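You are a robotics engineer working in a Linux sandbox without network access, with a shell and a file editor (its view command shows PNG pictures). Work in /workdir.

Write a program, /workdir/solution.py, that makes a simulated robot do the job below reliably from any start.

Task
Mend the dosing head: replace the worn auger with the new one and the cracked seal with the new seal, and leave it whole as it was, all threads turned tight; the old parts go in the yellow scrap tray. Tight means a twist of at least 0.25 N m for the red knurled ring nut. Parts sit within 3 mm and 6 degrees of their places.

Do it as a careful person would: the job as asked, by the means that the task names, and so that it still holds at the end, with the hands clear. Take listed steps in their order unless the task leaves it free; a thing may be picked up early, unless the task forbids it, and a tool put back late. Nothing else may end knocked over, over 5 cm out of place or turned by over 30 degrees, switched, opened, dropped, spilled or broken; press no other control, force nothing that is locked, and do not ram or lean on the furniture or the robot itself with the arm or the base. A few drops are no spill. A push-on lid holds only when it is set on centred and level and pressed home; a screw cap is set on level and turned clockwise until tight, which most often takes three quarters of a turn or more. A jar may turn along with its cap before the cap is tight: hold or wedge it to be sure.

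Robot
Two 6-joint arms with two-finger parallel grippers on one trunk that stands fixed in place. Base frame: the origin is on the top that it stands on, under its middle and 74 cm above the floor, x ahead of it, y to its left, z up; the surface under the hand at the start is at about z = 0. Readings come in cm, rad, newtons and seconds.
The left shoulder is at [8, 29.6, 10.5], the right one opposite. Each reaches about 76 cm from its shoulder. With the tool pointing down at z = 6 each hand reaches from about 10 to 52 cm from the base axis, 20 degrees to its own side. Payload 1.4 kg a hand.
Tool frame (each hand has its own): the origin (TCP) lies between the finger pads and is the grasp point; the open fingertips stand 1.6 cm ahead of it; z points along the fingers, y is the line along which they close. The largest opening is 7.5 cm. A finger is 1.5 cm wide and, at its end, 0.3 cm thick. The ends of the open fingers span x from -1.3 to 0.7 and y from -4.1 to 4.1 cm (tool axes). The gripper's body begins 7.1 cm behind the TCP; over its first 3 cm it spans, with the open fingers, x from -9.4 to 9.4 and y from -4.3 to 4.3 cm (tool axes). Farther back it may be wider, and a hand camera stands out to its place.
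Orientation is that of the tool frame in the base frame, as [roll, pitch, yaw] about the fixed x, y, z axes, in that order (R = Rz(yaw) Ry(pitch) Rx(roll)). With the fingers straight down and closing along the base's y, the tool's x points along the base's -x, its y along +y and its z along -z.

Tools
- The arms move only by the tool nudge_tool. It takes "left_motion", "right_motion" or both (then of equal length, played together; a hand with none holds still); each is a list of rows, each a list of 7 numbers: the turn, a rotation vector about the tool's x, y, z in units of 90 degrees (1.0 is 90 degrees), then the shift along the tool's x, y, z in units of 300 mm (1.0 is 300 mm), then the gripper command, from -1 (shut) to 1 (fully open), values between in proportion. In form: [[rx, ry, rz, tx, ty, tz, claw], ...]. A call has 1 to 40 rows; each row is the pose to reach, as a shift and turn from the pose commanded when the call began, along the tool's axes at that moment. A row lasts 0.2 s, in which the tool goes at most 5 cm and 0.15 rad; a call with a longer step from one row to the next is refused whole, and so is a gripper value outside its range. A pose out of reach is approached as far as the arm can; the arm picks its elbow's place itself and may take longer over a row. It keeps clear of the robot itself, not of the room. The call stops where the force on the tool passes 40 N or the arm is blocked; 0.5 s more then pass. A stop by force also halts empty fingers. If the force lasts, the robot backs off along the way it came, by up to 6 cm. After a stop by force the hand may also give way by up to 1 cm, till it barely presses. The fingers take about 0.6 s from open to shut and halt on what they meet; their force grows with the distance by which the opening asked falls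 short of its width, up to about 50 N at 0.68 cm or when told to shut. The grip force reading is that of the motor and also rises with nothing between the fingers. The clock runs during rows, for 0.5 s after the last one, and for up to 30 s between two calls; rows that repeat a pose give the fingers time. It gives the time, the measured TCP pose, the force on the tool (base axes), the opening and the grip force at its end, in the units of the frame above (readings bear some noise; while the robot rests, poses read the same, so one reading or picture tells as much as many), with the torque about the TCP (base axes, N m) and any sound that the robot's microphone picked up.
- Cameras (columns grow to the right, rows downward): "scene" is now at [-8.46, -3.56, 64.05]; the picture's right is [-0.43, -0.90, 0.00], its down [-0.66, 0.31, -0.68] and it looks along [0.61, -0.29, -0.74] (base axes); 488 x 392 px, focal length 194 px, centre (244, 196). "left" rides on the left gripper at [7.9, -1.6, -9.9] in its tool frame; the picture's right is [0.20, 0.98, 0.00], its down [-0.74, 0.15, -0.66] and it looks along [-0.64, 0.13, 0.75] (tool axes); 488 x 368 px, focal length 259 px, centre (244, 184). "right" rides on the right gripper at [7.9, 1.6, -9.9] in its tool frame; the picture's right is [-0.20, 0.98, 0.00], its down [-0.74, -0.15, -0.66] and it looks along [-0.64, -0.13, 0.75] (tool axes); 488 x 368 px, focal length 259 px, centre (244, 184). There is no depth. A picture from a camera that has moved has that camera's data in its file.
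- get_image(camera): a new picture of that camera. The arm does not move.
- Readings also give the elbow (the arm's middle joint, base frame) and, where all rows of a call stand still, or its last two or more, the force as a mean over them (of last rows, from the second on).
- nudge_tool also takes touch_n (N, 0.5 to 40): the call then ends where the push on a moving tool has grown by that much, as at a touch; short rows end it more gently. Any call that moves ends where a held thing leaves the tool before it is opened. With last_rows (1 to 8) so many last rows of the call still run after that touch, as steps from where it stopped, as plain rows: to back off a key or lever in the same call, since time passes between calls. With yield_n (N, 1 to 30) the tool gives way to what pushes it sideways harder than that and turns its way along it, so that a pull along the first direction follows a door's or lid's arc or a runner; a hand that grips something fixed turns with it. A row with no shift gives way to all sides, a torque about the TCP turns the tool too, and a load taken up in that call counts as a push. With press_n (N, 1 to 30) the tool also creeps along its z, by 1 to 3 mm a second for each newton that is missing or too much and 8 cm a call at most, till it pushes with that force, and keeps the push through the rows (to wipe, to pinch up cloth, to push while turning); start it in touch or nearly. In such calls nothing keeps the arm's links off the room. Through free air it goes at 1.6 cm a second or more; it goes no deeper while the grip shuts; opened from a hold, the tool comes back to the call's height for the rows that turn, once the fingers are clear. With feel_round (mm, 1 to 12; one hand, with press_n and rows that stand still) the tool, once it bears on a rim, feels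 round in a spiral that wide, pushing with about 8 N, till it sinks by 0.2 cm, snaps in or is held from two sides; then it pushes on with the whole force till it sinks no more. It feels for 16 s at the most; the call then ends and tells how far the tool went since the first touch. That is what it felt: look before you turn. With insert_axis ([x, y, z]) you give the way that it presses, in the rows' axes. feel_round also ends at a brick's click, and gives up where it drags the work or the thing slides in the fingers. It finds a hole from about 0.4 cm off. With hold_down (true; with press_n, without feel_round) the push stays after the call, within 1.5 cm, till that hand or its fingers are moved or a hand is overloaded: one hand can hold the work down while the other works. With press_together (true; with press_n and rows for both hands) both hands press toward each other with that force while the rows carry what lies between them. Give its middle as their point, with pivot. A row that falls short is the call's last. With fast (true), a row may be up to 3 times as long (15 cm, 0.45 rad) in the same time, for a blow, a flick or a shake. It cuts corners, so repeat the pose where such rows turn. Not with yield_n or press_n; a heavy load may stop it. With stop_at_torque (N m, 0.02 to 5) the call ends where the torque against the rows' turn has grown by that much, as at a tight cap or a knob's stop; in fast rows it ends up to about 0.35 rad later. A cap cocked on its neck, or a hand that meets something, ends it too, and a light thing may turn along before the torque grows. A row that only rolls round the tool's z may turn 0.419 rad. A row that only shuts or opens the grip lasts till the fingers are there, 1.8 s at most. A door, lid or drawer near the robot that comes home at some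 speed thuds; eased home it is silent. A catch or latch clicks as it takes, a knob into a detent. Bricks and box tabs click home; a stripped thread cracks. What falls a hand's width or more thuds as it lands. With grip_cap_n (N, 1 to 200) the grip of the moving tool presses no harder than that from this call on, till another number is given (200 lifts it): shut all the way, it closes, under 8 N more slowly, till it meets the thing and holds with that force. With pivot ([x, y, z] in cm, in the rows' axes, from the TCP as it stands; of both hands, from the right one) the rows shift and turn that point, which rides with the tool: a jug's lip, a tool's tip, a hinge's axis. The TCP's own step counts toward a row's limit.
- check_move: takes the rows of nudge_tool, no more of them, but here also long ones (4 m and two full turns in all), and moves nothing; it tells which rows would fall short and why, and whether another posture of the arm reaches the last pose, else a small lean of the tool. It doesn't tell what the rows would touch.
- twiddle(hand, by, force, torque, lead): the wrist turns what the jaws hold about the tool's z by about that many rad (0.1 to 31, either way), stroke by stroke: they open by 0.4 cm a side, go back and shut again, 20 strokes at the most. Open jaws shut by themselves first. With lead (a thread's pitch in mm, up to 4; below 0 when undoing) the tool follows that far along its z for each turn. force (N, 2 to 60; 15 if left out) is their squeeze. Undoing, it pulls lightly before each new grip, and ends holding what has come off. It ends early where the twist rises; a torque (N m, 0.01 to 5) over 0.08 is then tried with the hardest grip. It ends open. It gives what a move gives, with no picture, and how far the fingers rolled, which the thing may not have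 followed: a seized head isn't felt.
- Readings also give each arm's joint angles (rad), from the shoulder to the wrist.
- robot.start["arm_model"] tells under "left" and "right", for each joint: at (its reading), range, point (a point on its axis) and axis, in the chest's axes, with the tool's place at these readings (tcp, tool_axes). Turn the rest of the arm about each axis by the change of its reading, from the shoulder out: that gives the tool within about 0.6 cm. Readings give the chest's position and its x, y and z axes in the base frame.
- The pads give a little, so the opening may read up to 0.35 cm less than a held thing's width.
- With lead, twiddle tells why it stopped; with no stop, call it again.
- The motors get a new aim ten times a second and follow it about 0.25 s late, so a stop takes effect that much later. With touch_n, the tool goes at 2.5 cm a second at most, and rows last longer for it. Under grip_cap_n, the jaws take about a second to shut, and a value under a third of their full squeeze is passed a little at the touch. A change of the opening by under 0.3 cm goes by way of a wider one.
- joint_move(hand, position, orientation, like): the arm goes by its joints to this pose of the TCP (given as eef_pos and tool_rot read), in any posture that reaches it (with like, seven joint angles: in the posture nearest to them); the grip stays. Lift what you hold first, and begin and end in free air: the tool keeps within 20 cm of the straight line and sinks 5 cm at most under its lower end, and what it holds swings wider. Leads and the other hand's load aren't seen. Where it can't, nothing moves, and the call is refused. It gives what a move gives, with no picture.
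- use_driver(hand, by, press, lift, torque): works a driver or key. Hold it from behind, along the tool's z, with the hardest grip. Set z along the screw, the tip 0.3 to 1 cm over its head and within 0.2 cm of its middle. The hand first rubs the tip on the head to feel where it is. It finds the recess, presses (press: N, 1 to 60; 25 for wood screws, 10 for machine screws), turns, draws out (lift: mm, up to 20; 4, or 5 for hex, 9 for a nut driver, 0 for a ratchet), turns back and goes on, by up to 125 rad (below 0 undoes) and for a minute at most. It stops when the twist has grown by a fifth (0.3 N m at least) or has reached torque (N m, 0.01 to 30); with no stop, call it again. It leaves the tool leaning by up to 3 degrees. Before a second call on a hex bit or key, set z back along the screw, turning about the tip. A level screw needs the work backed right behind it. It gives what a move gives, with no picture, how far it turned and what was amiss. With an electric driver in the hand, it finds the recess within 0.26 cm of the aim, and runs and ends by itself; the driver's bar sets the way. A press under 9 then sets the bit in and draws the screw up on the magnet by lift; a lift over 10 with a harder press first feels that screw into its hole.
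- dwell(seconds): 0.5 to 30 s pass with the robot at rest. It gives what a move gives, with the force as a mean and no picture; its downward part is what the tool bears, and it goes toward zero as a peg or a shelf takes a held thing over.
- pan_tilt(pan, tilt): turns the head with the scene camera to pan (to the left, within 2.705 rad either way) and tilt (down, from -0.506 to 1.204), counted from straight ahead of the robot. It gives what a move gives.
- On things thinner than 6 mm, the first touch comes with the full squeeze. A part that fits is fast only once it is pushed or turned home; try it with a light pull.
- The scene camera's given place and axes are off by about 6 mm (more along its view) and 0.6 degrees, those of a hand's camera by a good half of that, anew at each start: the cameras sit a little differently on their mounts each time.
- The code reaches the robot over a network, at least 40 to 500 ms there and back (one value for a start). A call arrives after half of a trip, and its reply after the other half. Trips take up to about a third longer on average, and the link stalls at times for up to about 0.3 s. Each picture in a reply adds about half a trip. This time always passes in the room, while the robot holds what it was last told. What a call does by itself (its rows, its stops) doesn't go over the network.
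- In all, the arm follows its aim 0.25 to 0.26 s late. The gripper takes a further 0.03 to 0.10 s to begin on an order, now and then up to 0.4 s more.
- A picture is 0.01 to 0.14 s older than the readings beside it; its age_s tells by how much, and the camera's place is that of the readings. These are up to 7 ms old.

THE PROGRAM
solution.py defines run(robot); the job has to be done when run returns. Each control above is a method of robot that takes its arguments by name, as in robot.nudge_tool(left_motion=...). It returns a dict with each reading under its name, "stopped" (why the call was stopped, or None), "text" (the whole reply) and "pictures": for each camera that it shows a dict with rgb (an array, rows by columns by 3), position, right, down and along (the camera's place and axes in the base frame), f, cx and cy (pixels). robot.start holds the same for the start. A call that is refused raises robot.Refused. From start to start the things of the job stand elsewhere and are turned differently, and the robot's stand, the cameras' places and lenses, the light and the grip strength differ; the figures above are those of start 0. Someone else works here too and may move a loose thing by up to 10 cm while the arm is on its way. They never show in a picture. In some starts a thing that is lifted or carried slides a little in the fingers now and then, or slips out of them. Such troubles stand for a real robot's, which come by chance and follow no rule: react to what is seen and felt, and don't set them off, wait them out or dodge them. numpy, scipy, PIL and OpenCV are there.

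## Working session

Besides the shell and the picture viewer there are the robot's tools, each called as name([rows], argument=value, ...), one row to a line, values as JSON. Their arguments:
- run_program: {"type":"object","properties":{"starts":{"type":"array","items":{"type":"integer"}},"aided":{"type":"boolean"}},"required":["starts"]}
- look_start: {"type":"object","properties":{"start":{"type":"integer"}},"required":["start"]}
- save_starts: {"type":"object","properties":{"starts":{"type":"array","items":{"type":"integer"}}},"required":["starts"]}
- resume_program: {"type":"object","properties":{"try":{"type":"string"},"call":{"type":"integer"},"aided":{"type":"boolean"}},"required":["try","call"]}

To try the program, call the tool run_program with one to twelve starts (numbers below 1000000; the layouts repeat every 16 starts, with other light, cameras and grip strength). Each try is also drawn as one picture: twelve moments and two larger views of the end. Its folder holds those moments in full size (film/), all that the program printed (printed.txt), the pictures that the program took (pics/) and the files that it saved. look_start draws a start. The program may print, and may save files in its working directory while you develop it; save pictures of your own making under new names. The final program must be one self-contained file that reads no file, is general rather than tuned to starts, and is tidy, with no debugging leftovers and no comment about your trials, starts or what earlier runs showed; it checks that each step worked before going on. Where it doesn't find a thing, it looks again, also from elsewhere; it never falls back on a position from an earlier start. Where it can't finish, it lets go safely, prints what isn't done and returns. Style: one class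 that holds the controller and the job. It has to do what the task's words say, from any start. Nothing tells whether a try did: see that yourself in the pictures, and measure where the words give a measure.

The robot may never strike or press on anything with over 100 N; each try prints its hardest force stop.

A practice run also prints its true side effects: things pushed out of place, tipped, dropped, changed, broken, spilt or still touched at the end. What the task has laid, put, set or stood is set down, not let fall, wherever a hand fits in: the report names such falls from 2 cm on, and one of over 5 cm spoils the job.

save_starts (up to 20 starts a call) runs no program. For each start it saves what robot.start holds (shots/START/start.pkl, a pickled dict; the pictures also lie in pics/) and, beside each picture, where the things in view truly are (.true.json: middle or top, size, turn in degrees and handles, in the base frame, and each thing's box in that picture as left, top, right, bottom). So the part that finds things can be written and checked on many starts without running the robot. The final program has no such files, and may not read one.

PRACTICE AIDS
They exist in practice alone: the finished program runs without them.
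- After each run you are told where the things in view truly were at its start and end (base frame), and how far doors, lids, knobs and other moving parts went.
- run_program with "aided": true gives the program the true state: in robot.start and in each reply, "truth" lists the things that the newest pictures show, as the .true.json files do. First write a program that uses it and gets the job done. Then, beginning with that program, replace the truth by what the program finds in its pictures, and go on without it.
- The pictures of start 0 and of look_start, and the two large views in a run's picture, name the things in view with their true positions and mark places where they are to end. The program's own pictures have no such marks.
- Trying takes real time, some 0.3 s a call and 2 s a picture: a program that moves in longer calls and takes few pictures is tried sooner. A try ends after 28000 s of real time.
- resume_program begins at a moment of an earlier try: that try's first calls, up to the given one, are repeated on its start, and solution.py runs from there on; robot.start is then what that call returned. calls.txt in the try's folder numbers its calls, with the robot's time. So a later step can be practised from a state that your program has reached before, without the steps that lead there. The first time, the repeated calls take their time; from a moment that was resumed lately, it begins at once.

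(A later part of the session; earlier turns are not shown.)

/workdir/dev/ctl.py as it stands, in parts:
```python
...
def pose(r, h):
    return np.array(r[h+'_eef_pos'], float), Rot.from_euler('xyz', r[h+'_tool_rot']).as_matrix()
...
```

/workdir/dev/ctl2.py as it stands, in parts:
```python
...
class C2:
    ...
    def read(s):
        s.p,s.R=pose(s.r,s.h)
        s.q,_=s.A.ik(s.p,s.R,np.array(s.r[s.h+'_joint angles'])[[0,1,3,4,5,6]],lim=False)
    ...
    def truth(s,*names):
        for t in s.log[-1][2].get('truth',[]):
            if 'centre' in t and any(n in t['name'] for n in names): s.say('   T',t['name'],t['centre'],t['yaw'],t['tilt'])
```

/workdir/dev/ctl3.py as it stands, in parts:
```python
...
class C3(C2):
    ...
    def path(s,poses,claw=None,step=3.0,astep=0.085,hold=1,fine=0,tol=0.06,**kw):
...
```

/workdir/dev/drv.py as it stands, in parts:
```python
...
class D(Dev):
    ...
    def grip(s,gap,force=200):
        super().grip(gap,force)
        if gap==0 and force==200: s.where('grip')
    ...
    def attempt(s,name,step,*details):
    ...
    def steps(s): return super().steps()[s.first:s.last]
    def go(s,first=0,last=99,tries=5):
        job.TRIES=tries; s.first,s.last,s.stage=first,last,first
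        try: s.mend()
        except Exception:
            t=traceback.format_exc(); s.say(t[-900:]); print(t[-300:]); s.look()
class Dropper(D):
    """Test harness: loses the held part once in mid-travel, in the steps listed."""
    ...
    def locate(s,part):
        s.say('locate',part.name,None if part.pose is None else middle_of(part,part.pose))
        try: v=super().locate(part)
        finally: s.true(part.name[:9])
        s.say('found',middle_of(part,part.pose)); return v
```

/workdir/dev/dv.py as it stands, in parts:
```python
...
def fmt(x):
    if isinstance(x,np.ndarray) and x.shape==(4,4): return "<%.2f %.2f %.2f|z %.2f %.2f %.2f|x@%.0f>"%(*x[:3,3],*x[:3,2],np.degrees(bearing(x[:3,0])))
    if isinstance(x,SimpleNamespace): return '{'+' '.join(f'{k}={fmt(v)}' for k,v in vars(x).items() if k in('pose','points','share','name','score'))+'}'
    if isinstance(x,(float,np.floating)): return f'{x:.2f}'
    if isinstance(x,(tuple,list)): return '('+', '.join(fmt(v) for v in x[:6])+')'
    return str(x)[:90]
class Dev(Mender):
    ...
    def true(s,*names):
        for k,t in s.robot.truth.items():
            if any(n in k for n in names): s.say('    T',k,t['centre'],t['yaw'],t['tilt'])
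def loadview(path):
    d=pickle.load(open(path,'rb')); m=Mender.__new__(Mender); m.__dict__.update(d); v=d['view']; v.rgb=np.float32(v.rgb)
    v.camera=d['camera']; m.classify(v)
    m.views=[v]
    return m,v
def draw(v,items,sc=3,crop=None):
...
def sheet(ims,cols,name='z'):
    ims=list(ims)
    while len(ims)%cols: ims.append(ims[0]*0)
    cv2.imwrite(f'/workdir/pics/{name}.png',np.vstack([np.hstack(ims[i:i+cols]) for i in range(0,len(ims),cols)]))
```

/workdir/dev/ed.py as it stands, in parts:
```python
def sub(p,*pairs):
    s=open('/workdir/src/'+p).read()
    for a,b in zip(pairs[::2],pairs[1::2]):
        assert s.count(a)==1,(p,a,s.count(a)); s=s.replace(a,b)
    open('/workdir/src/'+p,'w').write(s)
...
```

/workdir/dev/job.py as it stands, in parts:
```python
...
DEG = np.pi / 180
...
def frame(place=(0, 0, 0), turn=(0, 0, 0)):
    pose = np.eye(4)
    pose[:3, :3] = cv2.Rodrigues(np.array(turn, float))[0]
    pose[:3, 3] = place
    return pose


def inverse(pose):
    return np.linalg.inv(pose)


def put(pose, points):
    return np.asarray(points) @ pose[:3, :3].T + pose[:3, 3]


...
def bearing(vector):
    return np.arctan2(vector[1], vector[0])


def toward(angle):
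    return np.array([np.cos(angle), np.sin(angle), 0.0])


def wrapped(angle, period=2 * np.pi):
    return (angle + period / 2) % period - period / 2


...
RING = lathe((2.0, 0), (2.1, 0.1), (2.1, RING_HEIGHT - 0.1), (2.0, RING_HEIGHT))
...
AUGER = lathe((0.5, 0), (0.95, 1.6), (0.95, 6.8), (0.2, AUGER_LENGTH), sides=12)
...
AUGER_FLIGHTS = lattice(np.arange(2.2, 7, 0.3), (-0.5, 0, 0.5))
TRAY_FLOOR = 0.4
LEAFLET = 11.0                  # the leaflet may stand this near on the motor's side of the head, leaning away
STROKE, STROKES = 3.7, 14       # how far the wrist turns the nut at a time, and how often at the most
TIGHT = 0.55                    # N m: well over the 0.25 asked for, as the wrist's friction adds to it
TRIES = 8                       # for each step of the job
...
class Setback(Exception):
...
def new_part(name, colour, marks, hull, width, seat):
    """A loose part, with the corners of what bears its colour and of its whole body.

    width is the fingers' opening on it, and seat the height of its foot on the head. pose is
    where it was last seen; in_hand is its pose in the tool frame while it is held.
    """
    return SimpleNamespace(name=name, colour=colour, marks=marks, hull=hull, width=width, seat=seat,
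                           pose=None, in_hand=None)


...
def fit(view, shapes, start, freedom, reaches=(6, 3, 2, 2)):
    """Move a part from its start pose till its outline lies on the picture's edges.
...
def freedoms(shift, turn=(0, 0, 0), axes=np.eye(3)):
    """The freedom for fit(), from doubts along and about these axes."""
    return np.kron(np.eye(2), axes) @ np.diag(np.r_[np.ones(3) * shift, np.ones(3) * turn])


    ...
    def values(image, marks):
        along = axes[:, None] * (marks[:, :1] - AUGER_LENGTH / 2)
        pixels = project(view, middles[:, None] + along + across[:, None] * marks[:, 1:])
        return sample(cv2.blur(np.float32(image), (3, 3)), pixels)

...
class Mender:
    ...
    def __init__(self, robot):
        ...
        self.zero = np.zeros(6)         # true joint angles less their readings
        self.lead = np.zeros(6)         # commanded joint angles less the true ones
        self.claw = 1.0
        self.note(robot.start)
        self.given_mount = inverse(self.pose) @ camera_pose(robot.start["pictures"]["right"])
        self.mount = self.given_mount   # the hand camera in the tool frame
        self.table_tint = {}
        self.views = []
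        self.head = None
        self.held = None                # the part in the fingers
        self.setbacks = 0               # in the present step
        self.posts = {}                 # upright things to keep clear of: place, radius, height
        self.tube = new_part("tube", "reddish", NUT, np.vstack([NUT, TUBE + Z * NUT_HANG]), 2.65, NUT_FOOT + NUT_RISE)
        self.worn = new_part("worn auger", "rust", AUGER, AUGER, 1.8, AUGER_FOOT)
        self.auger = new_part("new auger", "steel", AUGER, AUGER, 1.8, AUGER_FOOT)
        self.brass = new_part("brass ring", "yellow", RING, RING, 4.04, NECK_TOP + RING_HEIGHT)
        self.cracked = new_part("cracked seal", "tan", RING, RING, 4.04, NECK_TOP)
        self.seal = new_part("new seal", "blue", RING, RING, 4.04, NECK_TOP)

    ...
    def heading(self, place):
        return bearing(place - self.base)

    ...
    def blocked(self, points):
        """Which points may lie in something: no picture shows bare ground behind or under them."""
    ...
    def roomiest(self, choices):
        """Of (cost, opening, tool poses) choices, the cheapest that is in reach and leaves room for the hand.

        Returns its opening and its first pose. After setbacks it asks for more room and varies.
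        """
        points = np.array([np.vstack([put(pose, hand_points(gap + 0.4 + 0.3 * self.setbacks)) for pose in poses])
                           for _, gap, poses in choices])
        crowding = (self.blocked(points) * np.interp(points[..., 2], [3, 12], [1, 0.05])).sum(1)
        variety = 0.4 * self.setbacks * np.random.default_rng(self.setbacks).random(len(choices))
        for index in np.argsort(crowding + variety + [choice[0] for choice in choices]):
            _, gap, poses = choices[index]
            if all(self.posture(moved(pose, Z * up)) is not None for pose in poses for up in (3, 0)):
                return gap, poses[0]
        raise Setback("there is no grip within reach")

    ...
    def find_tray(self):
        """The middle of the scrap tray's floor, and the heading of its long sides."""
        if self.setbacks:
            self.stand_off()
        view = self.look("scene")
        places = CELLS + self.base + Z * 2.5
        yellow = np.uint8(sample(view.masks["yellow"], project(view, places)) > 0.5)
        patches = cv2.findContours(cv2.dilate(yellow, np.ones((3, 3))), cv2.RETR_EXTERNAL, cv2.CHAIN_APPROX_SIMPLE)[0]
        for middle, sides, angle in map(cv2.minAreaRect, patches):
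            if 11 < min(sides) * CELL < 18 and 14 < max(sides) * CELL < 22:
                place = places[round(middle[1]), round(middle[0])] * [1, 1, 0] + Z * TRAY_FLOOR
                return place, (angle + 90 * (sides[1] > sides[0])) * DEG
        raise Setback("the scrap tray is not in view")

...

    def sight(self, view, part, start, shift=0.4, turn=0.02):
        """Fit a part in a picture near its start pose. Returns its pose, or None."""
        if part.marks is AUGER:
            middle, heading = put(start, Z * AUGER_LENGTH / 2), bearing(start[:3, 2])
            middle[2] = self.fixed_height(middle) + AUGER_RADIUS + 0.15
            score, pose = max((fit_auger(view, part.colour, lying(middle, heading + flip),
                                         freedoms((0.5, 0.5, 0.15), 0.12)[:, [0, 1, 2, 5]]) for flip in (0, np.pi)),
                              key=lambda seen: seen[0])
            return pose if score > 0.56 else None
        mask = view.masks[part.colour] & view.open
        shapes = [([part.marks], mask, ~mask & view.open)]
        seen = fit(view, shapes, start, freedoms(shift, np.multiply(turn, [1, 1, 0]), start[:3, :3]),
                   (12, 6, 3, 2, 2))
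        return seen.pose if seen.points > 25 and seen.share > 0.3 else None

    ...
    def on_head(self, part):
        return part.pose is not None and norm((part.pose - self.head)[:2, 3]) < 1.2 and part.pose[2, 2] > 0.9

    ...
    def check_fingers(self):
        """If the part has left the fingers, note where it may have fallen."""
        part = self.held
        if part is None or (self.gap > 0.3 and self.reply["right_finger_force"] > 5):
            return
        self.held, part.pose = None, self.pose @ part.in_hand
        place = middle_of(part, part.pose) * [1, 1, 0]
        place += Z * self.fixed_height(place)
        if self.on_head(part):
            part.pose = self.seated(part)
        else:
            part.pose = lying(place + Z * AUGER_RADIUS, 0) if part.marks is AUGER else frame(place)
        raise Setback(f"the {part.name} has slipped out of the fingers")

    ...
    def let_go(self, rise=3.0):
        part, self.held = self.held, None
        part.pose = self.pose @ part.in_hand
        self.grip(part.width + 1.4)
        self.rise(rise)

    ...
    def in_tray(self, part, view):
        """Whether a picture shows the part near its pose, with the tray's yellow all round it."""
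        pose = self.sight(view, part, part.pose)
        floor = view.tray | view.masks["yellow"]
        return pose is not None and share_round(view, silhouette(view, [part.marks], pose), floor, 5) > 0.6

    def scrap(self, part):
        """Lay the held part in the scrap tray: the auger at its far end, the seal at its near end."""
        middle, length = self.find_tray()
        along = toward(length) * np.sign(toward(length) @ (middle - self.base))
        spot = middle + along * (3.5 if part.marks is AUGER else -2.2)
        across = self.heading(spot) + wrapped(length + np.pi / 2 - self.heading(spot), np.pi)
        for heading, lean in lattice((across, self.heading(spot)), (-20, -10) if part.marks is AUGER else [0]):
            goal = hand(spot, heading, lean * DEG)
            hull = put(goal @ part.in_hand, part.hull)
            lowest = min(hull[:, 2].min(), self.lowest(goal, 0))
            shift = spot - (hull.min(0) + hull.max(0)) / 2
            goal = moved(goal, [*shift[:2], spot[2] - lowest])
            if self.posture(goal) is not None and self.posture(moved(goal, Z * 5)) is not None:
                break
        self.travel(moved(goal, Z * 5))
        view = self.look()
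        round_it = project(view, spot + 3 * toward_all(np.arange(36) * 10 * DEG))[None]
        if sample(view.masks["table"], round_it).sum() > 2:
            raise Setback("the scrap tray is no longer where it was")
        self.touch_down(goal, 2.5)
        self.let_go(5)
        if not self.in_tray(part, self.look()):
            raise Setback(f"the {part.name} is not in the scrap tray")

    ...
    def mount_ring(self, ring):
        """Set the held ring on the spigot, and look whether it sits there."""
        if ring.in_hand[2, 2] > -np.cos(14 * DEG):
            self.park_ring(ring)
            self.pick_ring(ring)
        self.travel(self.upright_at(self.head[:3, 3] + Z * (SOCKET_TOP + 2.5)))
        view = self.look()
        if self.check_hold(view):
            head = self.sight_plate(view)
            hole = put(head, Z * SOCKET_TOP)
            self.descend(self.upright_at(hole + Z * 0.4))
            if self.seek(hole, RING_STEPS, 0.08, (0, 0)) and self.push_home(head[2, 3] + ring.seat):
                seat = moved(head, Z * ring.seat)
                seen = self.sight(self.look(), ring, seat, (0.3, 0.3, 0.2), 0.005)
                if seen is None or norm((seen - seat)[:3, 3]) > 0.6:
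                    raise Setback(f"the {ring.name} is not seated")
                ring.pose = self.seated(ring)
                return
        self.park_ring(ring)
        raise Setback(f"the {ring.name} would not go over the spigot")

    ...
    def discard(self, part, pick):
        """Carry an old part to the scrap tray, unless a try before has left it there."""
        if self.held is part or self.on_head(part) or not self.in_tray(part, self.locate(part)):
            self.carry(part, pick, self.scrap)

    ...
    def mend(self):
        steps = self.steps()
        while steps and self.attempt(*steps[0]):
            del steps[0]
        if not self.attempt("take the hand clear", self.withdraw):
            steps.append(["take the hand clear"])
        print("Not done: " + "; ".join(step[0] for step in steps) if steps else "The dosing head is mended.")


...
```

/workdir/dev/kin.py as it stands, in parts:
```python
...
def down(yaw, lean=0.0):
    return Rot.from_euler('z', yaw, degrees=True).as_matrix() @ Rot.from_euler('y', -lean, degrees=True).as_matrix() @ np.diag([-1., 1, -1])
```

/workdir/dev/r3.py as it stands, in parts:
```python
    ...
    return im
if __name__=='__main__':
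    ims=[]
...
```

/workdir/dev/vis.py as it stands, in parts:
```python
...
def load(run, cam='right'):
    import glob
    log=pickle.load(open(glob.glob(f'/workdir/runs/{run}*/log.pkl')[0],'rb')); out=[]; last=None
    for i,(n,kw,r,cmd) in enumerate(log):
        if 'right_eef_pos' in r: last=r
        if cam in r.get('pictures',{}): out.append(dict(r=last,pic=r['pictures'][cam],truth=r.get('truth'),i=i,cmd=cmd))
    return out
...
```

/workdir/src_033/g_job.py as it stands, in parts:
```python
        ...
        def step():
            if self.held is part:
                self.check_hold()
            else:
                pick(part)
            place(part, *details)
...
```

```bash
cd /workdir; sed -n 74,106p runs/042_start61/dev.txt | cut -c1-210; cat dev/dv.py; ls runs/042_start61 | head -100 | tr '\n' ' '
```

```text
237 423s grip <38.06 -45.55 1.96|z -0.00 -0.01 -1.00|x@155> F [-0.35  0.99  3.49] T [-0.1, 0.03, 0.0] gap 4.13
239 425s hold True <0.29 0.00 1.56|z 0.02 0.00 -1.00|x@169> -> <0.17 -0.00 1.56|z 0.02 0.00 -1.00|x@169>
240 428s INJECTED DROP brass ring <35.28 -23.65 10.66|z -0.02 -0.00 -1.00|x@-168> F [ 2.7  1.5 -1. ] T [0.01, -0.03, -0.01] gap 4.13
241 431s SETBACK Setback the brass ring has slipped out of the fingers ['mount_ring', 'travel', 'travel', 'track', 'check_fingers']
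244 436s locate brass ring [ 35.01 -23.74   3.8 ]
248 441s found [ 38.8 -27.1   0.5]
248 441s roomiest -> (5.62, <38.92 -27.20 1.70|z 0.00 -0.00 -1.00|x@140>)
250 447s SETBACK Setback the brass ring is no longer where it was ['pick_ring', 'close_on']
253 452s locate brass ring [ 38.8 -27.1   0.5]
280 504s SETBACK Setback the brass ring was not found ['pick_ring', 'locate', 'locate']
283 509s locate brass ring [ 38.8 -27.1   0.5]
285 512s found [ 38.79 -27.25   0.43]
285 512s roomiest -> (5.58, <38.90 -27.34 1.63|z 0.00 -0.00 -1.00|x@140>)
287 516s SETBACK Setback the brass ring is no longer where it was ['pick_ring', 'close_on']
290 521s locate brass ring [ 38.79 -27.25   0.43]
292 526s found [ 38.68 -26.91   0.61]
292 526s roomiest -> (5.60, <38.79 -27.00 1.81|z 0.00 -0.00 -1.00|x@140>)
294 531s SETBACK Setback the brass ring is no longer where it was ['pick_ring', 'close_on']
297 536s locate brass ring [ 38.68 -26.91   0.61]
299 538s found [ 38.67 -27.19   0.28]
299 538s roomiest -> (5.61, <38.45 -27.00 1.64|z 0.26 -0.22 -0.94|x@140>)
301 542s SETBACK Setback the brass ring is no longer where it was ['pick_ring', 'close_on']
304 546s locate brass ring [ 38.67 -27.19   0.28]
306 550s found [ 38.67 -27.12   0.4 ]
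306 550s roomiest -> (5.59, <38.62 -27.06 1.70|z 0.10 -0.14 -0.98|x@125>)
308 555s SETBACK Setback the brass ring is no longer where it was ['pick_ring', 'close_on']
311 560s locate brass ring [ 38.67 -27.12   0.4 ]
313 565s found [ 38.69 -26.84   0.44]
313 565s roomiest -> (5.60, <38.64 -26.79 1.75|z 0.13 -0.11 -0.98|x@141>)
319 577s touch 3 [-0.07  0.01  0.4 ] F [ 0.4 -0.2  7.3] T [-0.17, 0.22, 0.01]
321 580s grip <38.85 -27.67 1.91|z 0.13 -0.12 -0.98|x@141> F [-0.01 -0.82  4.12] T [0.07, 0.03, 0.0] gap 4.09
323 582s hold False <0.16 0.00 1.62|z -0.22 -0.00 -0.98|x@140> -> <0.16 0.00 1.62|z -0.22 -0.00 -0.98|x@140>
325 587s hold True <0.16 0.00 1.62|z -0.22 -0.00 -0.98|x@140> -> <0.56 -0.01 1.62|z -0.22 -0.00 -0.98|x@140>
"""Development harness: logging, truth and checkpoints around the real class."""
import pickle, sys, time, glob, os
from job import *
import job
np.set_printoptions(precision=2, suppress=True, linewidth=250)
class Spy:
    def __init__(s, robot):
        s._r=robot; s.start=robot.start; s.n=0; s.truth={}; s.Refused=robot.Refused; s.last=None; s.t=0; s.log=open('moves.txt','w')
    def __getattr__(s, name):
        f=getattr(s._r,name)
        def call(**kw):
            r=f(**kw); s.n+=1; s.t=r.get('time_s',s.t)
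            if name=='get_image': s.truth={t['name']:t for t in r.get('truth',[]) if 'centre' in t}; s.last=r
            else: print(s.n,name,'%.0fs'%s.t,r.get('right_eef_pos'),r.get('right_tool_rot'),'F',r.get('right_mean force',r.get('right_wrist_force')),'T',r.get('right_torque'),'gap',r.get('right_finger_gap'),r.get('right_finger_force'),r.get('stopped') or '',*[f'{k}:{v}' for k,v in r.items() if 'sound' in k or 'reach' in k],file=s.log,flush=True)
            return r
        return call
def fmt(x):
    if isinstance(x,np.ndarray) and x.shape==(4,4): return "<%.2f %.2f %.2f|z %.2f %.2f %.2f|x@%.0f>"%(*x[:3,3],*x[:3,2],np.degrees(bearing(x[:3,0])))
    if isinstance(x,SimpleNamespace): return '{'+' '.join(f'{k}={fmt(v)}' for k,v in vars(x).items() if k in('pose','points','share','name','score'))+'}'
    if isinstance(x,(float,np.floating)): return f'{x:.2f}'
    if isinstance(x,(tuple,list)): return '('+', '.join(fmt(v) for v in x[:6])+')'
    return str(x)[:90]
class Dev(Mender):
    TRACE=()
    def __init__(s, robot, state=None):
        s.f=open('dev.txt','w'); spy=Spy(robot)
        if state:
            s.__dict__.update(pickle.load(open(state,'rb'))); spy.n=s.calls; s.robot=spy
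        else: super().__init__(spy)
        for name in s.TRACE: s.trace(name)
    def trace(s,name):
        f=getattr(s,name)
        def g(*a,**k):
            r=f(*a,**k); s.say(name,*[getattr(x,'name',None) or fmt(x) for x in a if not hasattr(x,'rgb') and not isinstance(x,list)],'->',fmt(r)); return r
        setattr(s,name,g)
    def say(s,*a): print(s.robot.n,f'{s.robot.t:.0f}s',*a,file=s.f,flush=True)
    def state(s,views=12):
        d={k:v for k,v in s.__dict__.items() if k not in('robot','f') and not callable(v)}; d['calls']=s.robot.n; d['views']=s.views[-views:] if views else []; return d
    def save(s,tag):
        pickle.dump(s.state(),open(f'state_{tag}.pkl','wb')); s.say('SAVED',tag)
    def look(s,camera='right'):
        v=super().look(camera); v.n=s.robot.n; v.truth=s.robot.truth
        d=s.state(0); d['view']=SimpleNamespace(**{k:x for k,x in vars(v).items() if k not in('masks','rgb','open','ground','bare','tray','light')},rgb=np.uint8(v.rgb)); d['camera']=camera
        pickle.dump(d,open(f'view{s.robot.n:03d}.pkl','wb')); return v
    def play(s,aims,**o):
        r=super().play(aims,**o)
        if not r: s.say('STOP',s.pose[:3,3],s.force,(s.reply['stopped'] or 'out of reach')[:110])
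        for k,v in s.reply.items():
            if 'sound' in k or 'heard' in k: s.say('SOUND',k,v)
        return r
    def where(s,*a): s.say(*a,fmt(s.pose),'F',s.force,'T',s.reply['right_torque'],'gap',s.gap)
    def true(s,*names):
        for k,t in s.robot.truth.items():
            if any(n in k for n in names): s.say('    T',k,t['centre'],t['yaw'],t['tilt'])
def loadview(path):
    d=pickle.load(open(path,'rb')); m=Mender.__new__(Mender); m.__dict__.update(d); v=d['view']; v.rgb=np.float32(v.rgb)
    v.camera=d['camera']; m.classify(v)
    m.views=[v]
    return m,v
def draw(v,items,sc=3,crop=None):
    im=cv2.resize(np.uint8(255*(v.rgb[...,::-1]/255)**0.75),None,fx=sc,fy=sc,interpolation=cv2.INTER_CUBIC)
    for bodies,pose,col in items:
        P,_=outline(v,bodies,pose,1.5)
        for u,w in project(v,put(pose,P)):
            if abs(u)<2000 and abs(w)<2000: cv2.circle(im,(int(u*sc),int(w*sc)),0 if sc<4 else 1,col,-1)
    if crop is not None:
        u,w=(project(v,crop[0])*sc).astype(int); h=int(crop[1]*sc); im=cv2.copyMakeBorder(im,h*3,h*3,h*3,h*3,0)[max(0,w+2*h):max(0,w+2*h)+2*h,max(0,u+2*h):max(0,u+2*h)+2*h]
        if im.shape[:2]!=(2*h,2*h): im=np.zeros((2*h,2*h,3),np.uint8)
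    im=im[::-1,::-1].copy() if v.camera=='right' else im
    cv2.putText(im,str(getattr(v,'n','')),(4,16),0,0.55,(0,255,255),1); return im
def sheet(ims,cols,name='z'):
    ims=list(ims)
    while len(ims)%cols: ims.append(ims[0]*0)
    cv2.imwrite(f'/workdir/pics/{name}.png',np.vstack([np.hstack(ims[i:i+cols]) for i in range(0,len(ims),cols)]))
calls.txt dev.txt film film.png moves.txt pics printed.txt solution.py state_1.pkl state_2.pkl state_3.pkl state_4.pkl state_5.pkl state_6.pkl state_7.pkl state_8.pkl state_9.pkl view001.pkl view003.pkl view005.pkl view007.pkl view009.pkl view011.pkl view013.pkl view015.pkl view019.pkl view085.pkl view090.pkl view105.pkl view111.pkl view113.pkl view115.pkl view117.pkl view119.pkl view121.pkl view122.pkl view124.pkl view126.pkl view129.pkl view131.pkl view136.pkl view143.pkl view145.pkl view154.pkl view163.pkl view165.pkl view169.pkl view170.pkl view176.pkl view179.pkl view181.pkl view190.pkl view197.pkl view199.pkl view201.pkl view211.pkl view213.pkl view224.pkl view227.pkl view229.pkl view239.pkl view246.pkl view248.pkl view250.pkl view255.pkl view257.pkl view259.pkl view261.pkl view263.pkl view265.pkl view267.pkl view269.pkl view270.pkl view272.pkl view274.pkl view276.pkl view278.pkl view280.pkl view285.pkl view287.pkl view292.pkl view294.pkl view299.pkl view301.pkl view306.pkl view308.pkl view313.pkl view315.pkl view323.pkl view325.pkl view343.pkl view346.pkl view349.pkl view358.pkl view365.pkl view368.pkl view377.pkl view387.pkl view390.pkl view398.pkl 
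```

```bash
cd /workdir/dev; cat > u1.py <<'E'
from dv import *
ims=[]
for n in (248,250,285,287,294,301,308,315,323):
    m,v=loadview(f'../runs/042_start61/view{n:03d}.pkl')
    p=m.brass.pose
    a=draw(v,[([RING],p,(0,0,255))],sc=2,crop=(p[:3,3],100))
    ims.append(a)
    v.rgb=np.dstack([v.masks['yellow']*255.]*3)
    ims.append(draw(v,[([RING],p,(0,0,255))],sc=2,crop=(p[:3,3],100)))
sheet([cv2.resize(i,(260,260)) for i in ims],6)
E
python u1.py
```

```text
(no output)
```

View /workdir/pics/z.png

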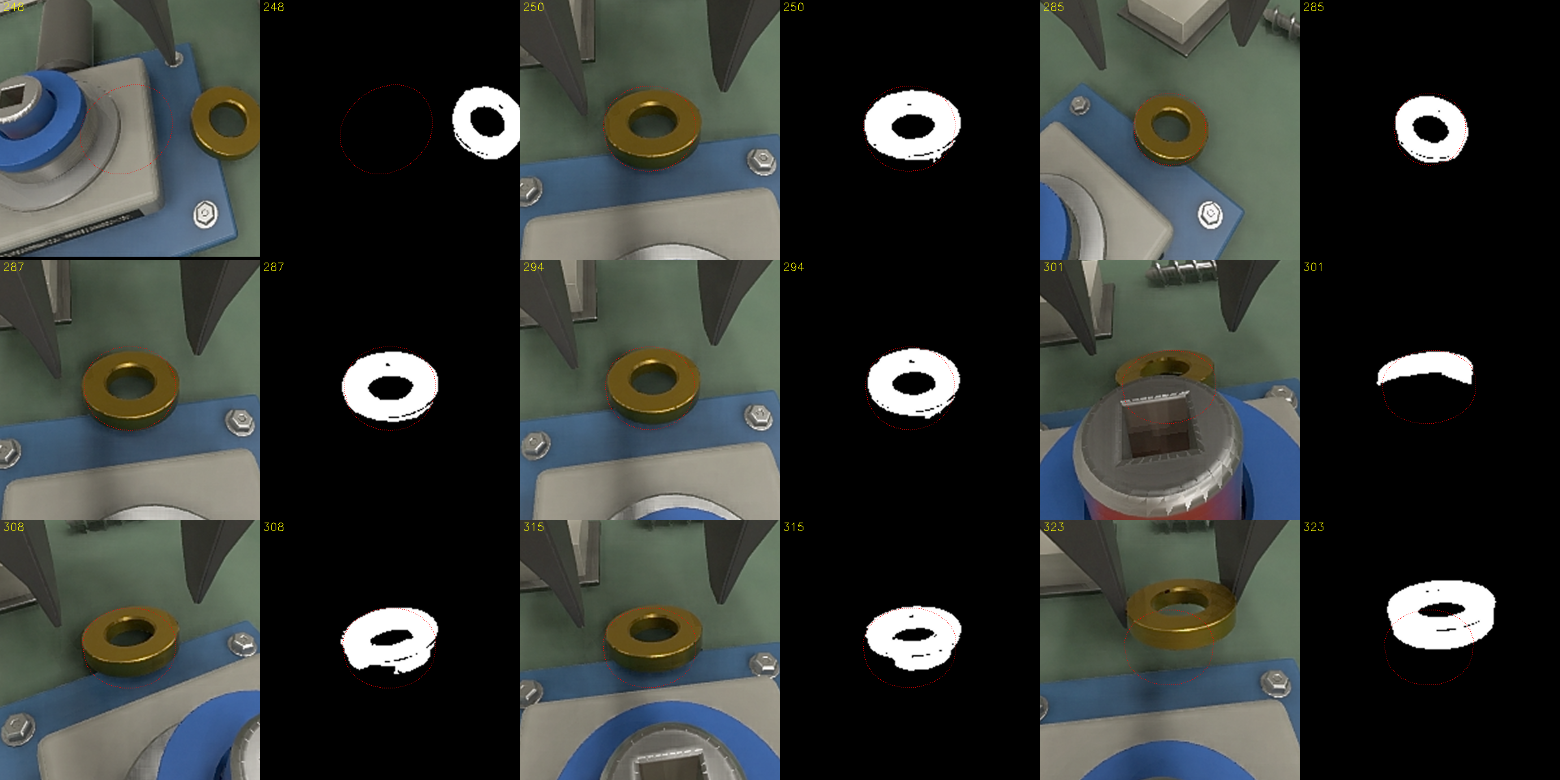

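```bash
cd /workdir/dev; cat > u2.py <<'E'
from dv import *
for n in (250,255,287,294,308,315):
    m,v=loadview(f'../runs/042_start61/view{n:03d}.pkl')
    p=m.brass.pose; mask=v.masks['yellow']&v.open
    out=[]
    for turn in (0.02,0.06,0.12):
        s=fit(v,[([RING],mask,~mask&v.open)],p,freedoms((0.4,0.4,0.3),(turn,turn,0),p[:3,:3]),(12,6,3,2,2))
        out.append(fmt(s))
    print(n,*out,sep='\n   ')
    print([ (k,t['centre'],t['tilt']) for k,t in v.truth.items() if 'wash' in k or 'brass' in k or 'spacer' in k or 'ring' in k])
E
python u2.py; python - <<'E'
import json,glob
for f in sorted(glob.glob('/workdir/shots/*/*scene*.true.json')+glob.glob('/workdir/shots/*/pics/*scene*.true.json'))[:16]:
    for t in json.load(open(f)):
        if 'tray' in t['name']: print(f.split('/')[3],t)
E
```

```text
250
   {pose=<38.84 -27.59 -0.39|z 0.01 -0.03 1.00|x@0> points=18 share=0.18}
   {pose=<38.61 -27.19 0.37|z 0.21 -0.26 0.94|x@2> points=71 share=0.71}
   {pose=<38.55 -27.10 0.54|z 0.23 -0.27 0.93|x@2> points=79 share=0.79}
[('brass backing ring', [39.2, -26.5, 1.0], 16)]
255
   {pose=<38.65 -27.08 -0.18|z 0.01 -0.02 1.00|x@0> points=27 share=0.31}
   {pose=<38.57 -27.03 0.02|z 0.15 -0.18 0.97|x@1> points=43 share=0.52}
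   {pose=<38.44 -26.89 0.46|z 0.22 -0.24 0.95|x@2> points=66 share=0.80}
[('brass backing ring', [39.2, -26.5, 1.0], 16), ('red knurled ring nut', [25.5, -44.6, 1.7], 0)]
287
   {pose=<38.93 -27.69 -0.32|z 0.02 -0.03 1.00|x@0> points=15 share=0.15}
   {pose=<38.63 -27.17 0.36|z 0.21 -0.25 0.94|x@2> points=68 share=0.68}
   {pose=<38.56 -27.07 0.56|z 0.23 -0.28 0.93|x@2> points=78 share=0.78}
[('brass backing ring', [39.2, -26.5, 1.0], 16), ('red knurled ring nut', [25.5, -44.6, 1.7], 0)]
294
   {pose=<38.75 -27.38 -0.13|z 0.02 -0.04 1.00|x@0> points=20 share=0.20}
   {pose=<38.58 -27.13 0.44|z 0.22 -0.25 0.94|x@2> points=62 share=0.65}
   {pose=<38.52 -27.05 0.61|z 0.24 -0.27 0.93|x@2> points=74 share=0.77}
[('brass backing ring', [39.2, -26.5, 1.0], 16), ('red knurled ring nut', [25.5, -44.6, 1.7], 0)]
308
   {pose=<38.89 -27.56 -0.28|z 0.03 -0.02 1.00|x@0> points=22 share=0.22}
   {pose=<38.59 -27.14 0.36|z 0.15 -0.12 0.98|x@1> points=59 share=0.58}
   {pose=<38.46 -26.94 0.64|z 0.17 -0.15 0.97|x@1> points=64 share=0.62}
[('brass backing ring', [39.2, -26.5, 1.0], 16), ('red knurled ring nut', [25.5, -44.6, 1.7], 0)]
315
   {pose=<39.04 -27.66 -0.19|z 0.02 -0.04 1.00|x@0> points=31 share=0.32}
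   {pose=<38.66 -27.21 0.29|z 0.14 -0.14 0.98|x@1> points=55 share=0.56}
   {pose=<38.48 -26.96 0.62|z 0.17 -0.17 0.97|x@1> points=66 share=0.66}
[('brass backing ring', [39.2, -26.5, 1.0], 16), ('red knurled ring nut', [25.5, -44.6, 1.7], 0)]Traceback (most recent call last):
  File "<stdin>", line 4, in <module>
TypeError: string indices must be integers, not 'str'
```

```bash
cd /workdir; f=$(ls shots/*/*scene*.true.json shots/*/pics/*scene*.true.json 2>/dev/null | head -1); python - <<E
import json
d=json.load(open("$f"))
print(type(d), list(d)[:5] if isinstance(d,dict) else '')
for t in (d['things'] if isinstance(d,dict) and 'things' in d else list(d.values())[-1]): print(t)
E
cat dev/ed.py; cp -r src src_042
```

```text
<class 'dict'> ['time_s', 'things']
{'name': 'new seal', 'centre': [29.8, -34.7, 0.4], 'size': [4.1, 4.1, 0.8], 'yaw': -44.0, 'tilt': 0, 'foot_top_z': [0.0, 0.8], 'box': [269, 212, 280, 221]}
{'name': 'dosing tube', 'centre': [40.7, -27.2, 10.4], 'size': [4.1, 4.1, 7.2], 'yaw': -45.0, 'tilt': 0, 'foot_top_z': [6.8, 14.0], 'box': [243, 178, 251, 194]}
{'name': 'new auger', 'centre': [60.9, -37.2, 0.9], 'size': [1.9, 1.9, 7.6], 'yaw': 84.0, 'tilt': 90, 'foot_top_z': [-0.2, 2.1], 'box': [244, 164, 250, 173]}
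{'name': 'red knurled ring nut', 'centre': [40.7, -27.2, 6.1], 'size': [5.7, 5.7, 3.4], 'yaw': -45.0, 'tilt': 0, 'foot_top_z': [4.4, 7.8], 'box': [240, 188, 254, 203]}
{'name': 'yellow scrap tray', 'top': [25.8, -11.7, 0.4], 'size': [15.8, 11.8], 'yaw': -45.0}
{'name': 'nail brush', 'centre': [46.0, 21.9, 1.7], 'size': [9.5, 3.6, 3.4], 'yaw': -53.0, 'tilt': 0, 'foot_top_z': [0.0, 3.4], 'box': [106, 222, 133, 247]}
{'name': 'torch', 'centre': [33.2, 31.8, 2.2], 'size': [16.7, 4.4, 4.4], 'yaw': -31.0, 'tilt': 0, 'foot_top_z': [0.0, 4.4], 'handles': [[31.2, 33.0, 1.8]], 'box': [65, 250, 109, 308]}
{'name': 'yellow scrap tray', 'centre': [25.8, -11.7, 1.8], 'size': [17.0, 13.0, 3.5], 'yaw': -45.0, 'tilt': 0, 'foot_top_z': [0.0, 3.5], 'box': [198, 219, 250, 273]}
{'name': 'auger holder', 'centre': [52.8, -35.2, 1.3], 'size': [7.2, 6.8, 2.6], 'yaw': -27.0, 'tilt': 0, 'foot_top_z': [0.0, 2.6], 'box': [244, 173, 258, 187]}
def sub(p,*pairs):
    s=open('/workdir/src/'+p).read()
    for a,b in zip(pairs[::2],pairs[1::2]):
        assert s.count(a)==1,(p,a,s.count(a)); s=s.replace(a,b)
    open('/workdir/src/'+p,'w').write(s)
def cut(p,a,b,new):
    s=open('/workdir/src/'+p).read(); i=s.index(a); j=s.index(b,i) if b else len(s); open('/workdir/src/'+p,'w').write(s[:i]+new+s[j:])
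```

```bash
cd /workdir/dev; grep -ln "TRAY_FLOOR\|def new_part\|def sight(\|def roomiest\|def discard\|def scrap\|def check_fingers\|def mount_ring\|self.posts = " ../src/*.py; cat > u3.py <<'E'
from ed import *
import glob,os
def where(t):
    f=[os.path.basename(p) for p in glob.glob('/workdir/src/*.py') if t in open(p).read()]; assert len(f)==1,(t,f); return f[0]
def S(a,b): sub(where(a),a,b)
if __name__=='__main__':
    S("TRAY_FLOOR = 0.4\n","TRAY_FLOOR = 0.4\nTRAY_ROOM = (7.0, 5.0)          # how far from its middle the tray's walls leave room\n")
    S("""    where it was last seen; in_hand is its pose in the tool frame while it is held.
""","""    where it was last seen; in_hand is its pose in the tool frame while it is held; fell says
    that it last left the fingers without being set down.
""")
    S("pose=None, in_hand=None)","pose=None, in_hand=None, fell=False)")
    S("        self.head = None\n","        self.head = None\n        self.tray = None\n")
    S("""        crowding = (self.blocked(points) * np.interp(points[..., 2], [3, 12], [1, 0.05])).sum(1)
""","""        taken = self.blocked(points)
        if self.tray is not None:
            taken &= (abs(put(inverse(self.tray), points)[..., :2]) > TRAY_ROOM).any(-1)
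        crowding = (taken * np.interp(points[..., 2], [3, 12], [1, 0.05])).sum(1)
""")
    S('''        """The middle of the scrap tray's floor, and the heading of its long sides."""''','''        """The pose of the scrap tray: the middle of its floor, with x along its long sides."""''')
    S("return place, (angle + 90 * (sides[1] > sides[0])) * DEG","return frame(place, (angle + 90 * (sides[1] > sides[0])) * DEG * Z)")
    S("""        middle, length = self.find_tray()
        along = toward(length) * np.sign(toward(length) @ (middle - self.base))
        spot = middle + along * (3.5 if part.marks is AUGER else -2.2)
        across = self.heading(spot) + wrapped(length + np.pi / 2 - self.heading(spot), np.pi)
""","""        self.tray = self.find_tray()
        along, across, _, middle = self.tray[:3].T
        spot = middle + along * np.sign(along @ (middle - self.base)) * (3.5 if part.marks is AUGER else -2.2)
        across = self.heading(spot) + wrapped(bearing(across) - self.heading(spot), np.pi)
""")
    S('''    def sight(self, view, part, start, shift=0.4, turn=0.02):
        """Fit a part in a picture near its start pose. Returns its pose, or None."""
''','''    def sight(self, view, part, start, shift=0.4, tilts=(0.02, 0.12)):
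        """Fit a part in a picture near its start pose, tilted only if that fits far better. Returns a pose or None."""
''')
    S("""        seen = fit(view, shapes, start, freedoms(shift, np.multiply(turn, [1, 1, 0]), start[:3, :3]),
                   (12, 6, 3, 2, 2))
""","""        fits = [fit(view, shapes, start, freedoms(shift, (tilt, tilt, 0), start[:3, :3]), (12, 6, 3, 2, 2))
                for tilt in tilts]
        seen = fits[np.argmax([seen.share - 2.5 * tilt for seen, tilt in zip(fits, tilts)])]
""")
    S("(0.3, 0.3, 0.2), 0.005)","(0.3, 0.3, 0.2), [0.005])")
    S("        self.held, part.pose = None, self.pose @ part.in_hand\n","        self.held, part.pose, part.fell = None, self.pose @ part.in_hand, True\n")
    S("        part.pose = self.pose @ part.in_hand\n        self.grip(part.width + 1.4)","        part.pose, part.fell = self.pose @ part.in_hand, False\n        self.grip(part.width + 1.4)")
    S('''        """Carry an old part to the scrap tray, unless a try before has left it there."""
        if self.held is part or self.on_head(part) or not self.in_tray(part, self.locate(part)):
''','''        """Carry an old part to the scrap tray, unless a try before has laid it there.

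        One that fell into the tray is taken up again and set down, if the fingers can get at it.
        """
        to_set_down = self.held is part or self.on_head(part) or (part.fell and self.setbacks < TRIES - 2)
        if to_set_down or not self.in_tray(part, self.locate(part)):
''')
    S('''        steps = self.steps()
        while steps and self.attempt(*steps[0]):
            del steps[0]
        if not self.attempt("take the hand clear", self.withdraw):
            steps.append(["take the hand clear"])
        print("Not done: " + "; ".join(step[0] for step in steps) if steps else "The dosing head is mended.")
''','''        """Go through the steps. One that fails ends the job, unless it is an old part that got lost."""
        undone, stuck = [], False
        for name, step, *details in self.steps():
            if stuck or not self.attempt(name, step, *details):
                undone.append(name)
                stuck = stuck or step != self.discard or self.held is not None or self.on_head(details[0])
        if not self.attempt("take the hand clear", self.withdraw):
            undone.append("take the hand clear")
        print("Not done: " + "; ".join(undone) if undone else "The dosing head is mended.")
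''')
E
python u3.py && sh build.sh; awk 'length>120' job.py; cat build.sh; cd /workdir; cat > solution.py <<'E'
import sys; sys.path.insert(0, '/workdir/dev')
from drv import *
def run(robot):
    m=Dropper(robot); m.DROPS=[1,2,4,8]; m.SHARE=(0.55,0.95); m.go(0,9,tries=8)
E
```

```text
../src/a_parts.py
../src/c_arm.py
../src/e_find.py
../src/f_handle.py
../src/g_job.py
cat /workdir/src/[a-z]_*.py > /workdir/dev/job.py
```

run_program(starts=[65,73,74,75], aided=true)

```text
start 65: the program ran to its end; ended at 491 s after 298 calls; force stops 0; side effects: dh ring is still touched; picture: runs/043_start65/film.png
truly, at the start (base frame, cm): new seal middle [53.7, -20.7, 0.4], turned 38.0 degrees; dosing tube middle [33.6, -20.2, 10.4], turned -45.0 degrees; new auger middle [39.4, -30.9, 1.0], turned -164.0 degrees; red knurled ring nut middle [33.6, -20.2, 6.1], turned -45.0 degrees; yellow scrap tray top [18.7, -4.6, 0.4], turned -45.0 degrees; nail brush middle [38.9, 29.0, 1.7], turned -53.0 degrees; auger holder middle [49.5, -28.3, 1.3], turned -45.0 degrees; torch middle [26.2, 38.9, 2.2], turned -31.0 degrees; leaflet middle [59.4, -4.1, 13.3], turned -41.0 degrees; yellow scrap tray middle [18.7, -4.6, 1.8], turned -45.0 degrees
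truly, at the end (base frame, cm): new seal middle [53.7, -20.7, 0.4], turned 38.0 degrees; brass backing ring middle [28.5, -41.8, 21.7], turned 151.0 degrees; dosing tube middle [30.9, -36.0, 3.6], turned -75.0 degrees; new auger middle [39.4, -30.9, 1.0], turned -164.0 degrees; red knurled ring nut middle [30.8, -36.0, 1.7], turned -72.0 degrees; worn auger middle [18.5, -3.2, 1.4], turned -43.0 degrees; cracked seal middle [33.6, -20.2, 5.6], turned -41.0 degrees; yellow scrap tray top [19.0, -5.0, 0.4], turned -45.0 degrees; nail brush middle [38.9, 29.0, 1.7], turned -53.0 degrees; torch middle [26.2, 38.9, 2.2], turned -31.0 degrees; auger holder middle [49.5, -28.3, 1.3], turned -45.0 degrees; leaflet middle [59.4, -4.1, 13.3], turned -41.0 degrees; yellow scrap tray middle [19.0, -5.0, 1.8], turned -45.0 degrees
Trying to take off the ring nut and the tube: the tube has slipped out of the fingers
Trying to take off the ring nut and the tube: the tube has slipped out of the fingers
Trying to scrap the worn auger: the worn auger has slipped out of the fingers
Trying to scrap the worn auger: the worn auger has slipped out of the fingers
Trying to take off the brass ring: the brass ring has slipped out of the fingers
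Trying to take off the brass ring: the brass ring is no longer where it was
Trying to take off the brass ring: the brass ring was not found
Trying to take off the brass ring: the brass ring is no longer where it was
Trying to take off the brass ring: the brass ring is no longer where it was
Trying to take off the brass ring: the fingers did not get hold of the brass ring
Trying to take off the brass ring: the fingers did not get hold of the brass ring
Trying to take off the brass ring: the fingers did not get hold of the brass ring
Not done: take off the brass ring; scrap the cracked seal; fit the new seal; put the brass ring back; fit the new auger; put the tube back and turn the ring nut tight

start 73: the program ran to its end; ended at 803 s after 467 calls; force stops 0; side effects: none; picture: runs/043_start73/film.png
truly, at the start (base frame, cm): new seal middle [56.3, -35.6, 0.4], turned 76.0 degrees; dosing tube middle [33.6, -20.2, 10.4], turned -45.0 degrees; new auger middle [47.1, -17.4, 1.0], turned 147.0 degrees; red knurled ring nut middle [33.6, -20.2, 6.1], turned -45.0 degrees; worn auger middle [33.6, -20.2, 9.5], turned -45.0 degrees; yellow scrap tray top [18.7, -4.6, 0.4], turned -45.0 degrees; nail brush middle [38.9, 29.0, 1.7], turned -53.0 degrees; auger holder middle [49.5, -28.3, 1.3], turned -45.0 degrees; torch middle [26.2, 38.9, 2.2], turned -31.0 degrees; leaflet middle [61.1, -5.1, 13.3], turned -49.0 degrees; yellow scrap tray middle [18.7, -4.6, 1.8], turned -45.0 degrees
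truly, at the end (base frame, cm): dosing tube middle [33.6, -20.2, 10.4], turned -91.0 degrees; red knurled ring nut middle [33.6, -20.2, 6.1], turned -91.0 degrees; worn auger middle [15.5, -2.9, 1.4], turned -43.0 degrees; cracked seal middle [19.8, -5.9, 0.8], turned -29.0 degrees; yellow scrap tray top [18.6, -4.5, 0.4], turned -45.0 degrees; nail brush middle [38.9, 29.0, 1.7], turned -53.0 degrees; torch middle [26.2, 38.9, 2.2], turned -31.0 degrees; auger holder middle [49.5, -28.3, 1.3], turned -45.0 degrees; leaflet middle [61.1, -5.1, 13.3], turned -49.0 degrees; yellow scrap tray middle [18.6, -4.5, 1.8], turned -45.0 degrees
Trying to take off the ring nut and the tube: the tube has slipped out of the fingers
Trying to scrap the worn auger: the worn auger has slipped out of the fingers
Trying to scrap the worn auger: the worn auger is no longer where it was
Trying to scrap the worn auger: the worn auger is no longer where it was
Trying to scrap the worn auger: the worn auger is no longer where it was
Trying to scrap the worn auger: the worn auger is no longer where it was
Trying to scrap the worn auger: the worn auger is no longer where it was
Trying to scrap the cracked seal: the cracked seal has slipped out of the fingers
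Trying to fit the new seal: the new seal is no longer where it was
Trying to put the tube back and turn the ring nut tight: the tube has slipped out of the fingers
The dosing head is mended.

start 74: the program ran to its end; ended at 1001 s after 581 calls; force stops 0; side effects: none; picture: runs/043_start74/film.png
truly, at the start (base frame, cm): new seal middle [49.5, -18.1, 0.4], turned 31.0 degrees; dosing tube middle [33.6, -20.2, 10.4], turned -45.0 degrees; new auger middle [53.5, -38.2, 1.0], turned -53.0 degrees; red knurled ring nut middle [33.6, -20.2, 6.1], turned -45.0 degrees; yellow scrap tray top [18.7, -4.6, 0.4], turned -45.0 degrees; nail brush middle [38.9, 29.0, 1.7], turned -53.0 degrees; auger holder middle [49.7, -35.5, 1.3], turned -53.0 degrees; torch middle [26.2, 38.9, 2.2], turned -31.0 degrees; leaflet middle [59.5, -3.2, 13.3], turned -37.0 degrees; yellow scrap tray middle [18.7, -4.6, 1.8], turned -45.0 degrees
truly, at the end (base frame, cm): brass backing ring middle [33.5, -20.1, 6.4], turned -43.0 degrees; dosing tube middle [21.3, -27.7, 2.1], turned -113.0 degrees; new auger middle [33.6, -20.2, 9.5], turned 134.0 degrees; red knurled ring nut middle [25.1, -28.7, 3.0], turned 80.0 degrees; worn auger middle [15.3, -1.4, 1.4], turned -37.0 degrees; cracked seal middle [22.6, -5.3, 0.8], turned -90.0 degrees; yellow scrap tray top [20.7, -5.0, 0.4], turned -37.0 degrees; nail brush middle [38.9, 29.0, 1.7], turned -53.0 degrees; torch middle [26.2, 38.9, 2.2], turned -31.0 degrees; auger holder middle [49.4, -35.7, 1.3], turned -56.0 degrees; leaflet middle [59.5, -3.2, 13.3], turned -37.0 degrees; yellow scrap tray middle [20.7, -5.0, 1.8], turned -37.0 degrees
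Trying to take off the ring nut and the tube: the tube has slipped out of the fingers
Trying to scrap the worn auger: the worn auger has slipped out of the fingers
Trying to scrap the worn auger: the worn auger was not found
Trying to scrap the worn auger: the hand met something on its way down (the hand fell short)
Trying to scrap the worn auger: the fingers did not get hold of the worn auger
Trying to scrap the worn auger: the worn auger is no longer where it was
Trying to scrap the worn auger: the fingers did not get hold of the worn auger
Trying to scrap the cracked seal: the cracked seal has slipped out of the fingers
Trying to put the tube back and turn the ring nut tight: the tube has slipped out of the fingers
Trying to put the tube back and turn the ring nut tight: the tube was not found
Trying to put the tube back and turn the ring nut tight: the tube was not found
Trying to put the tube back and turn the ring nut tight: the tube was not found
Trying to put the tube back and turn the ring nut tight: the tube was not found
Trying to put the tube back and turn the ring nut tight: the tube was not found
Trying to put the tube back and turn the ring nut tight: the tube was not found
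Trying to put the tube back and turn the ring nut tight: the tube was not found
Not done: put the tube back and turn the ring nut tight

start 75: the program ran to its end; ended at 458 s after 267 calls; force stops 0; side effects: none; picture: runs/043_start75/film.png
truly, at the start (base frame, cm): new seal middle [46.7, -17.3, 0.4], turned -174.0 degrees; dosing tube middle [33.6, -20.2, 10.4], turned -45.0 degrees; new auger middle [54.6, -37.5, 1.0], turned -75.0 degrees; red knurled ring nut middle [33.6, -20.2, 6.1], turned -45.0 degrees; worn auger middle [33.6, -20.2, 9.5], turned -45.0 degrees; yellow scrap tray top [18.7, -4.6, 0.4], turned -45.0 degrees; nail brush middle [38.9, 29.0, 1.7], turned -53.0 degrees; auger holder middle [45.8, -38.1, 1.3], turned -37.0 degrees; torch middle [26.2, 38.9, 2.2], turned -31.0 degrees; leaflet middle [61.6, -4.6, 13.3], turned -40.0 degrees; yellow scrap tray middle [18.7, -4.6, 1.8], turned -45.0 degrees
truly, at the end (base frame, cm): new seal middle [46.7, -17.3, 0.4], turned -174.0 degrees; brass backing ring middle [33.6, -20.2, 6.4], turned -44.0 degrees; dosing tube middle [36.3, -32.0, 2.7], turned -65.0 degrees; new auger middle [54.6, -37.5, 1.0], turned -75.0 degrees; red knurled ring nut middle [35.5, -32.5, 2.8], turned 120.0 degrees; worn auger middle [33.5, -20.2, 9.5], turned -45.0 degrees; yellow scrap tray top [18.7, -4.6, 0.4], turned -45.0 degrees; nail brush middle [38.9, 29.0, 1.7], turned -53.0 degrees; torch middle [26.2, 38.9, 2.2], turned -31.0 degrees; auger holder middle [45.8, -38.1, 1.3], turned -37.0 degrees; yellow scrap tray middle [18.7, -4.6, 1.8], turned -45.0 degrees; leaflet middle [61.6, -4.6, 13.3], turned -40.0 degrees
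Trying to take off the ring nut and the tube: the tube has slipped out of the fingers
Trying to take off the ring nut and the tube: the tube was not found
Trying to take off the ring nut and the tube: the tube was not found
Trying to take off the ring nut and the tube: the tube was not found
Trying to take off the ring nut and the tube: the tube was not found
Trying to take off the ring nut and the tube: the tube was not found
Trying to take off the ring nut and the tube: the tube was not found
Trying to take off the ring nut and the tube: the tube is no longer where it was
Not done: take off the ring nut and the tube; scrap the worn auger; take off the brass ring; scrap the cracked seal; fit the new seal; put the brass ring back; fit the new auger; put the tube back and turn the ring nut tight
```

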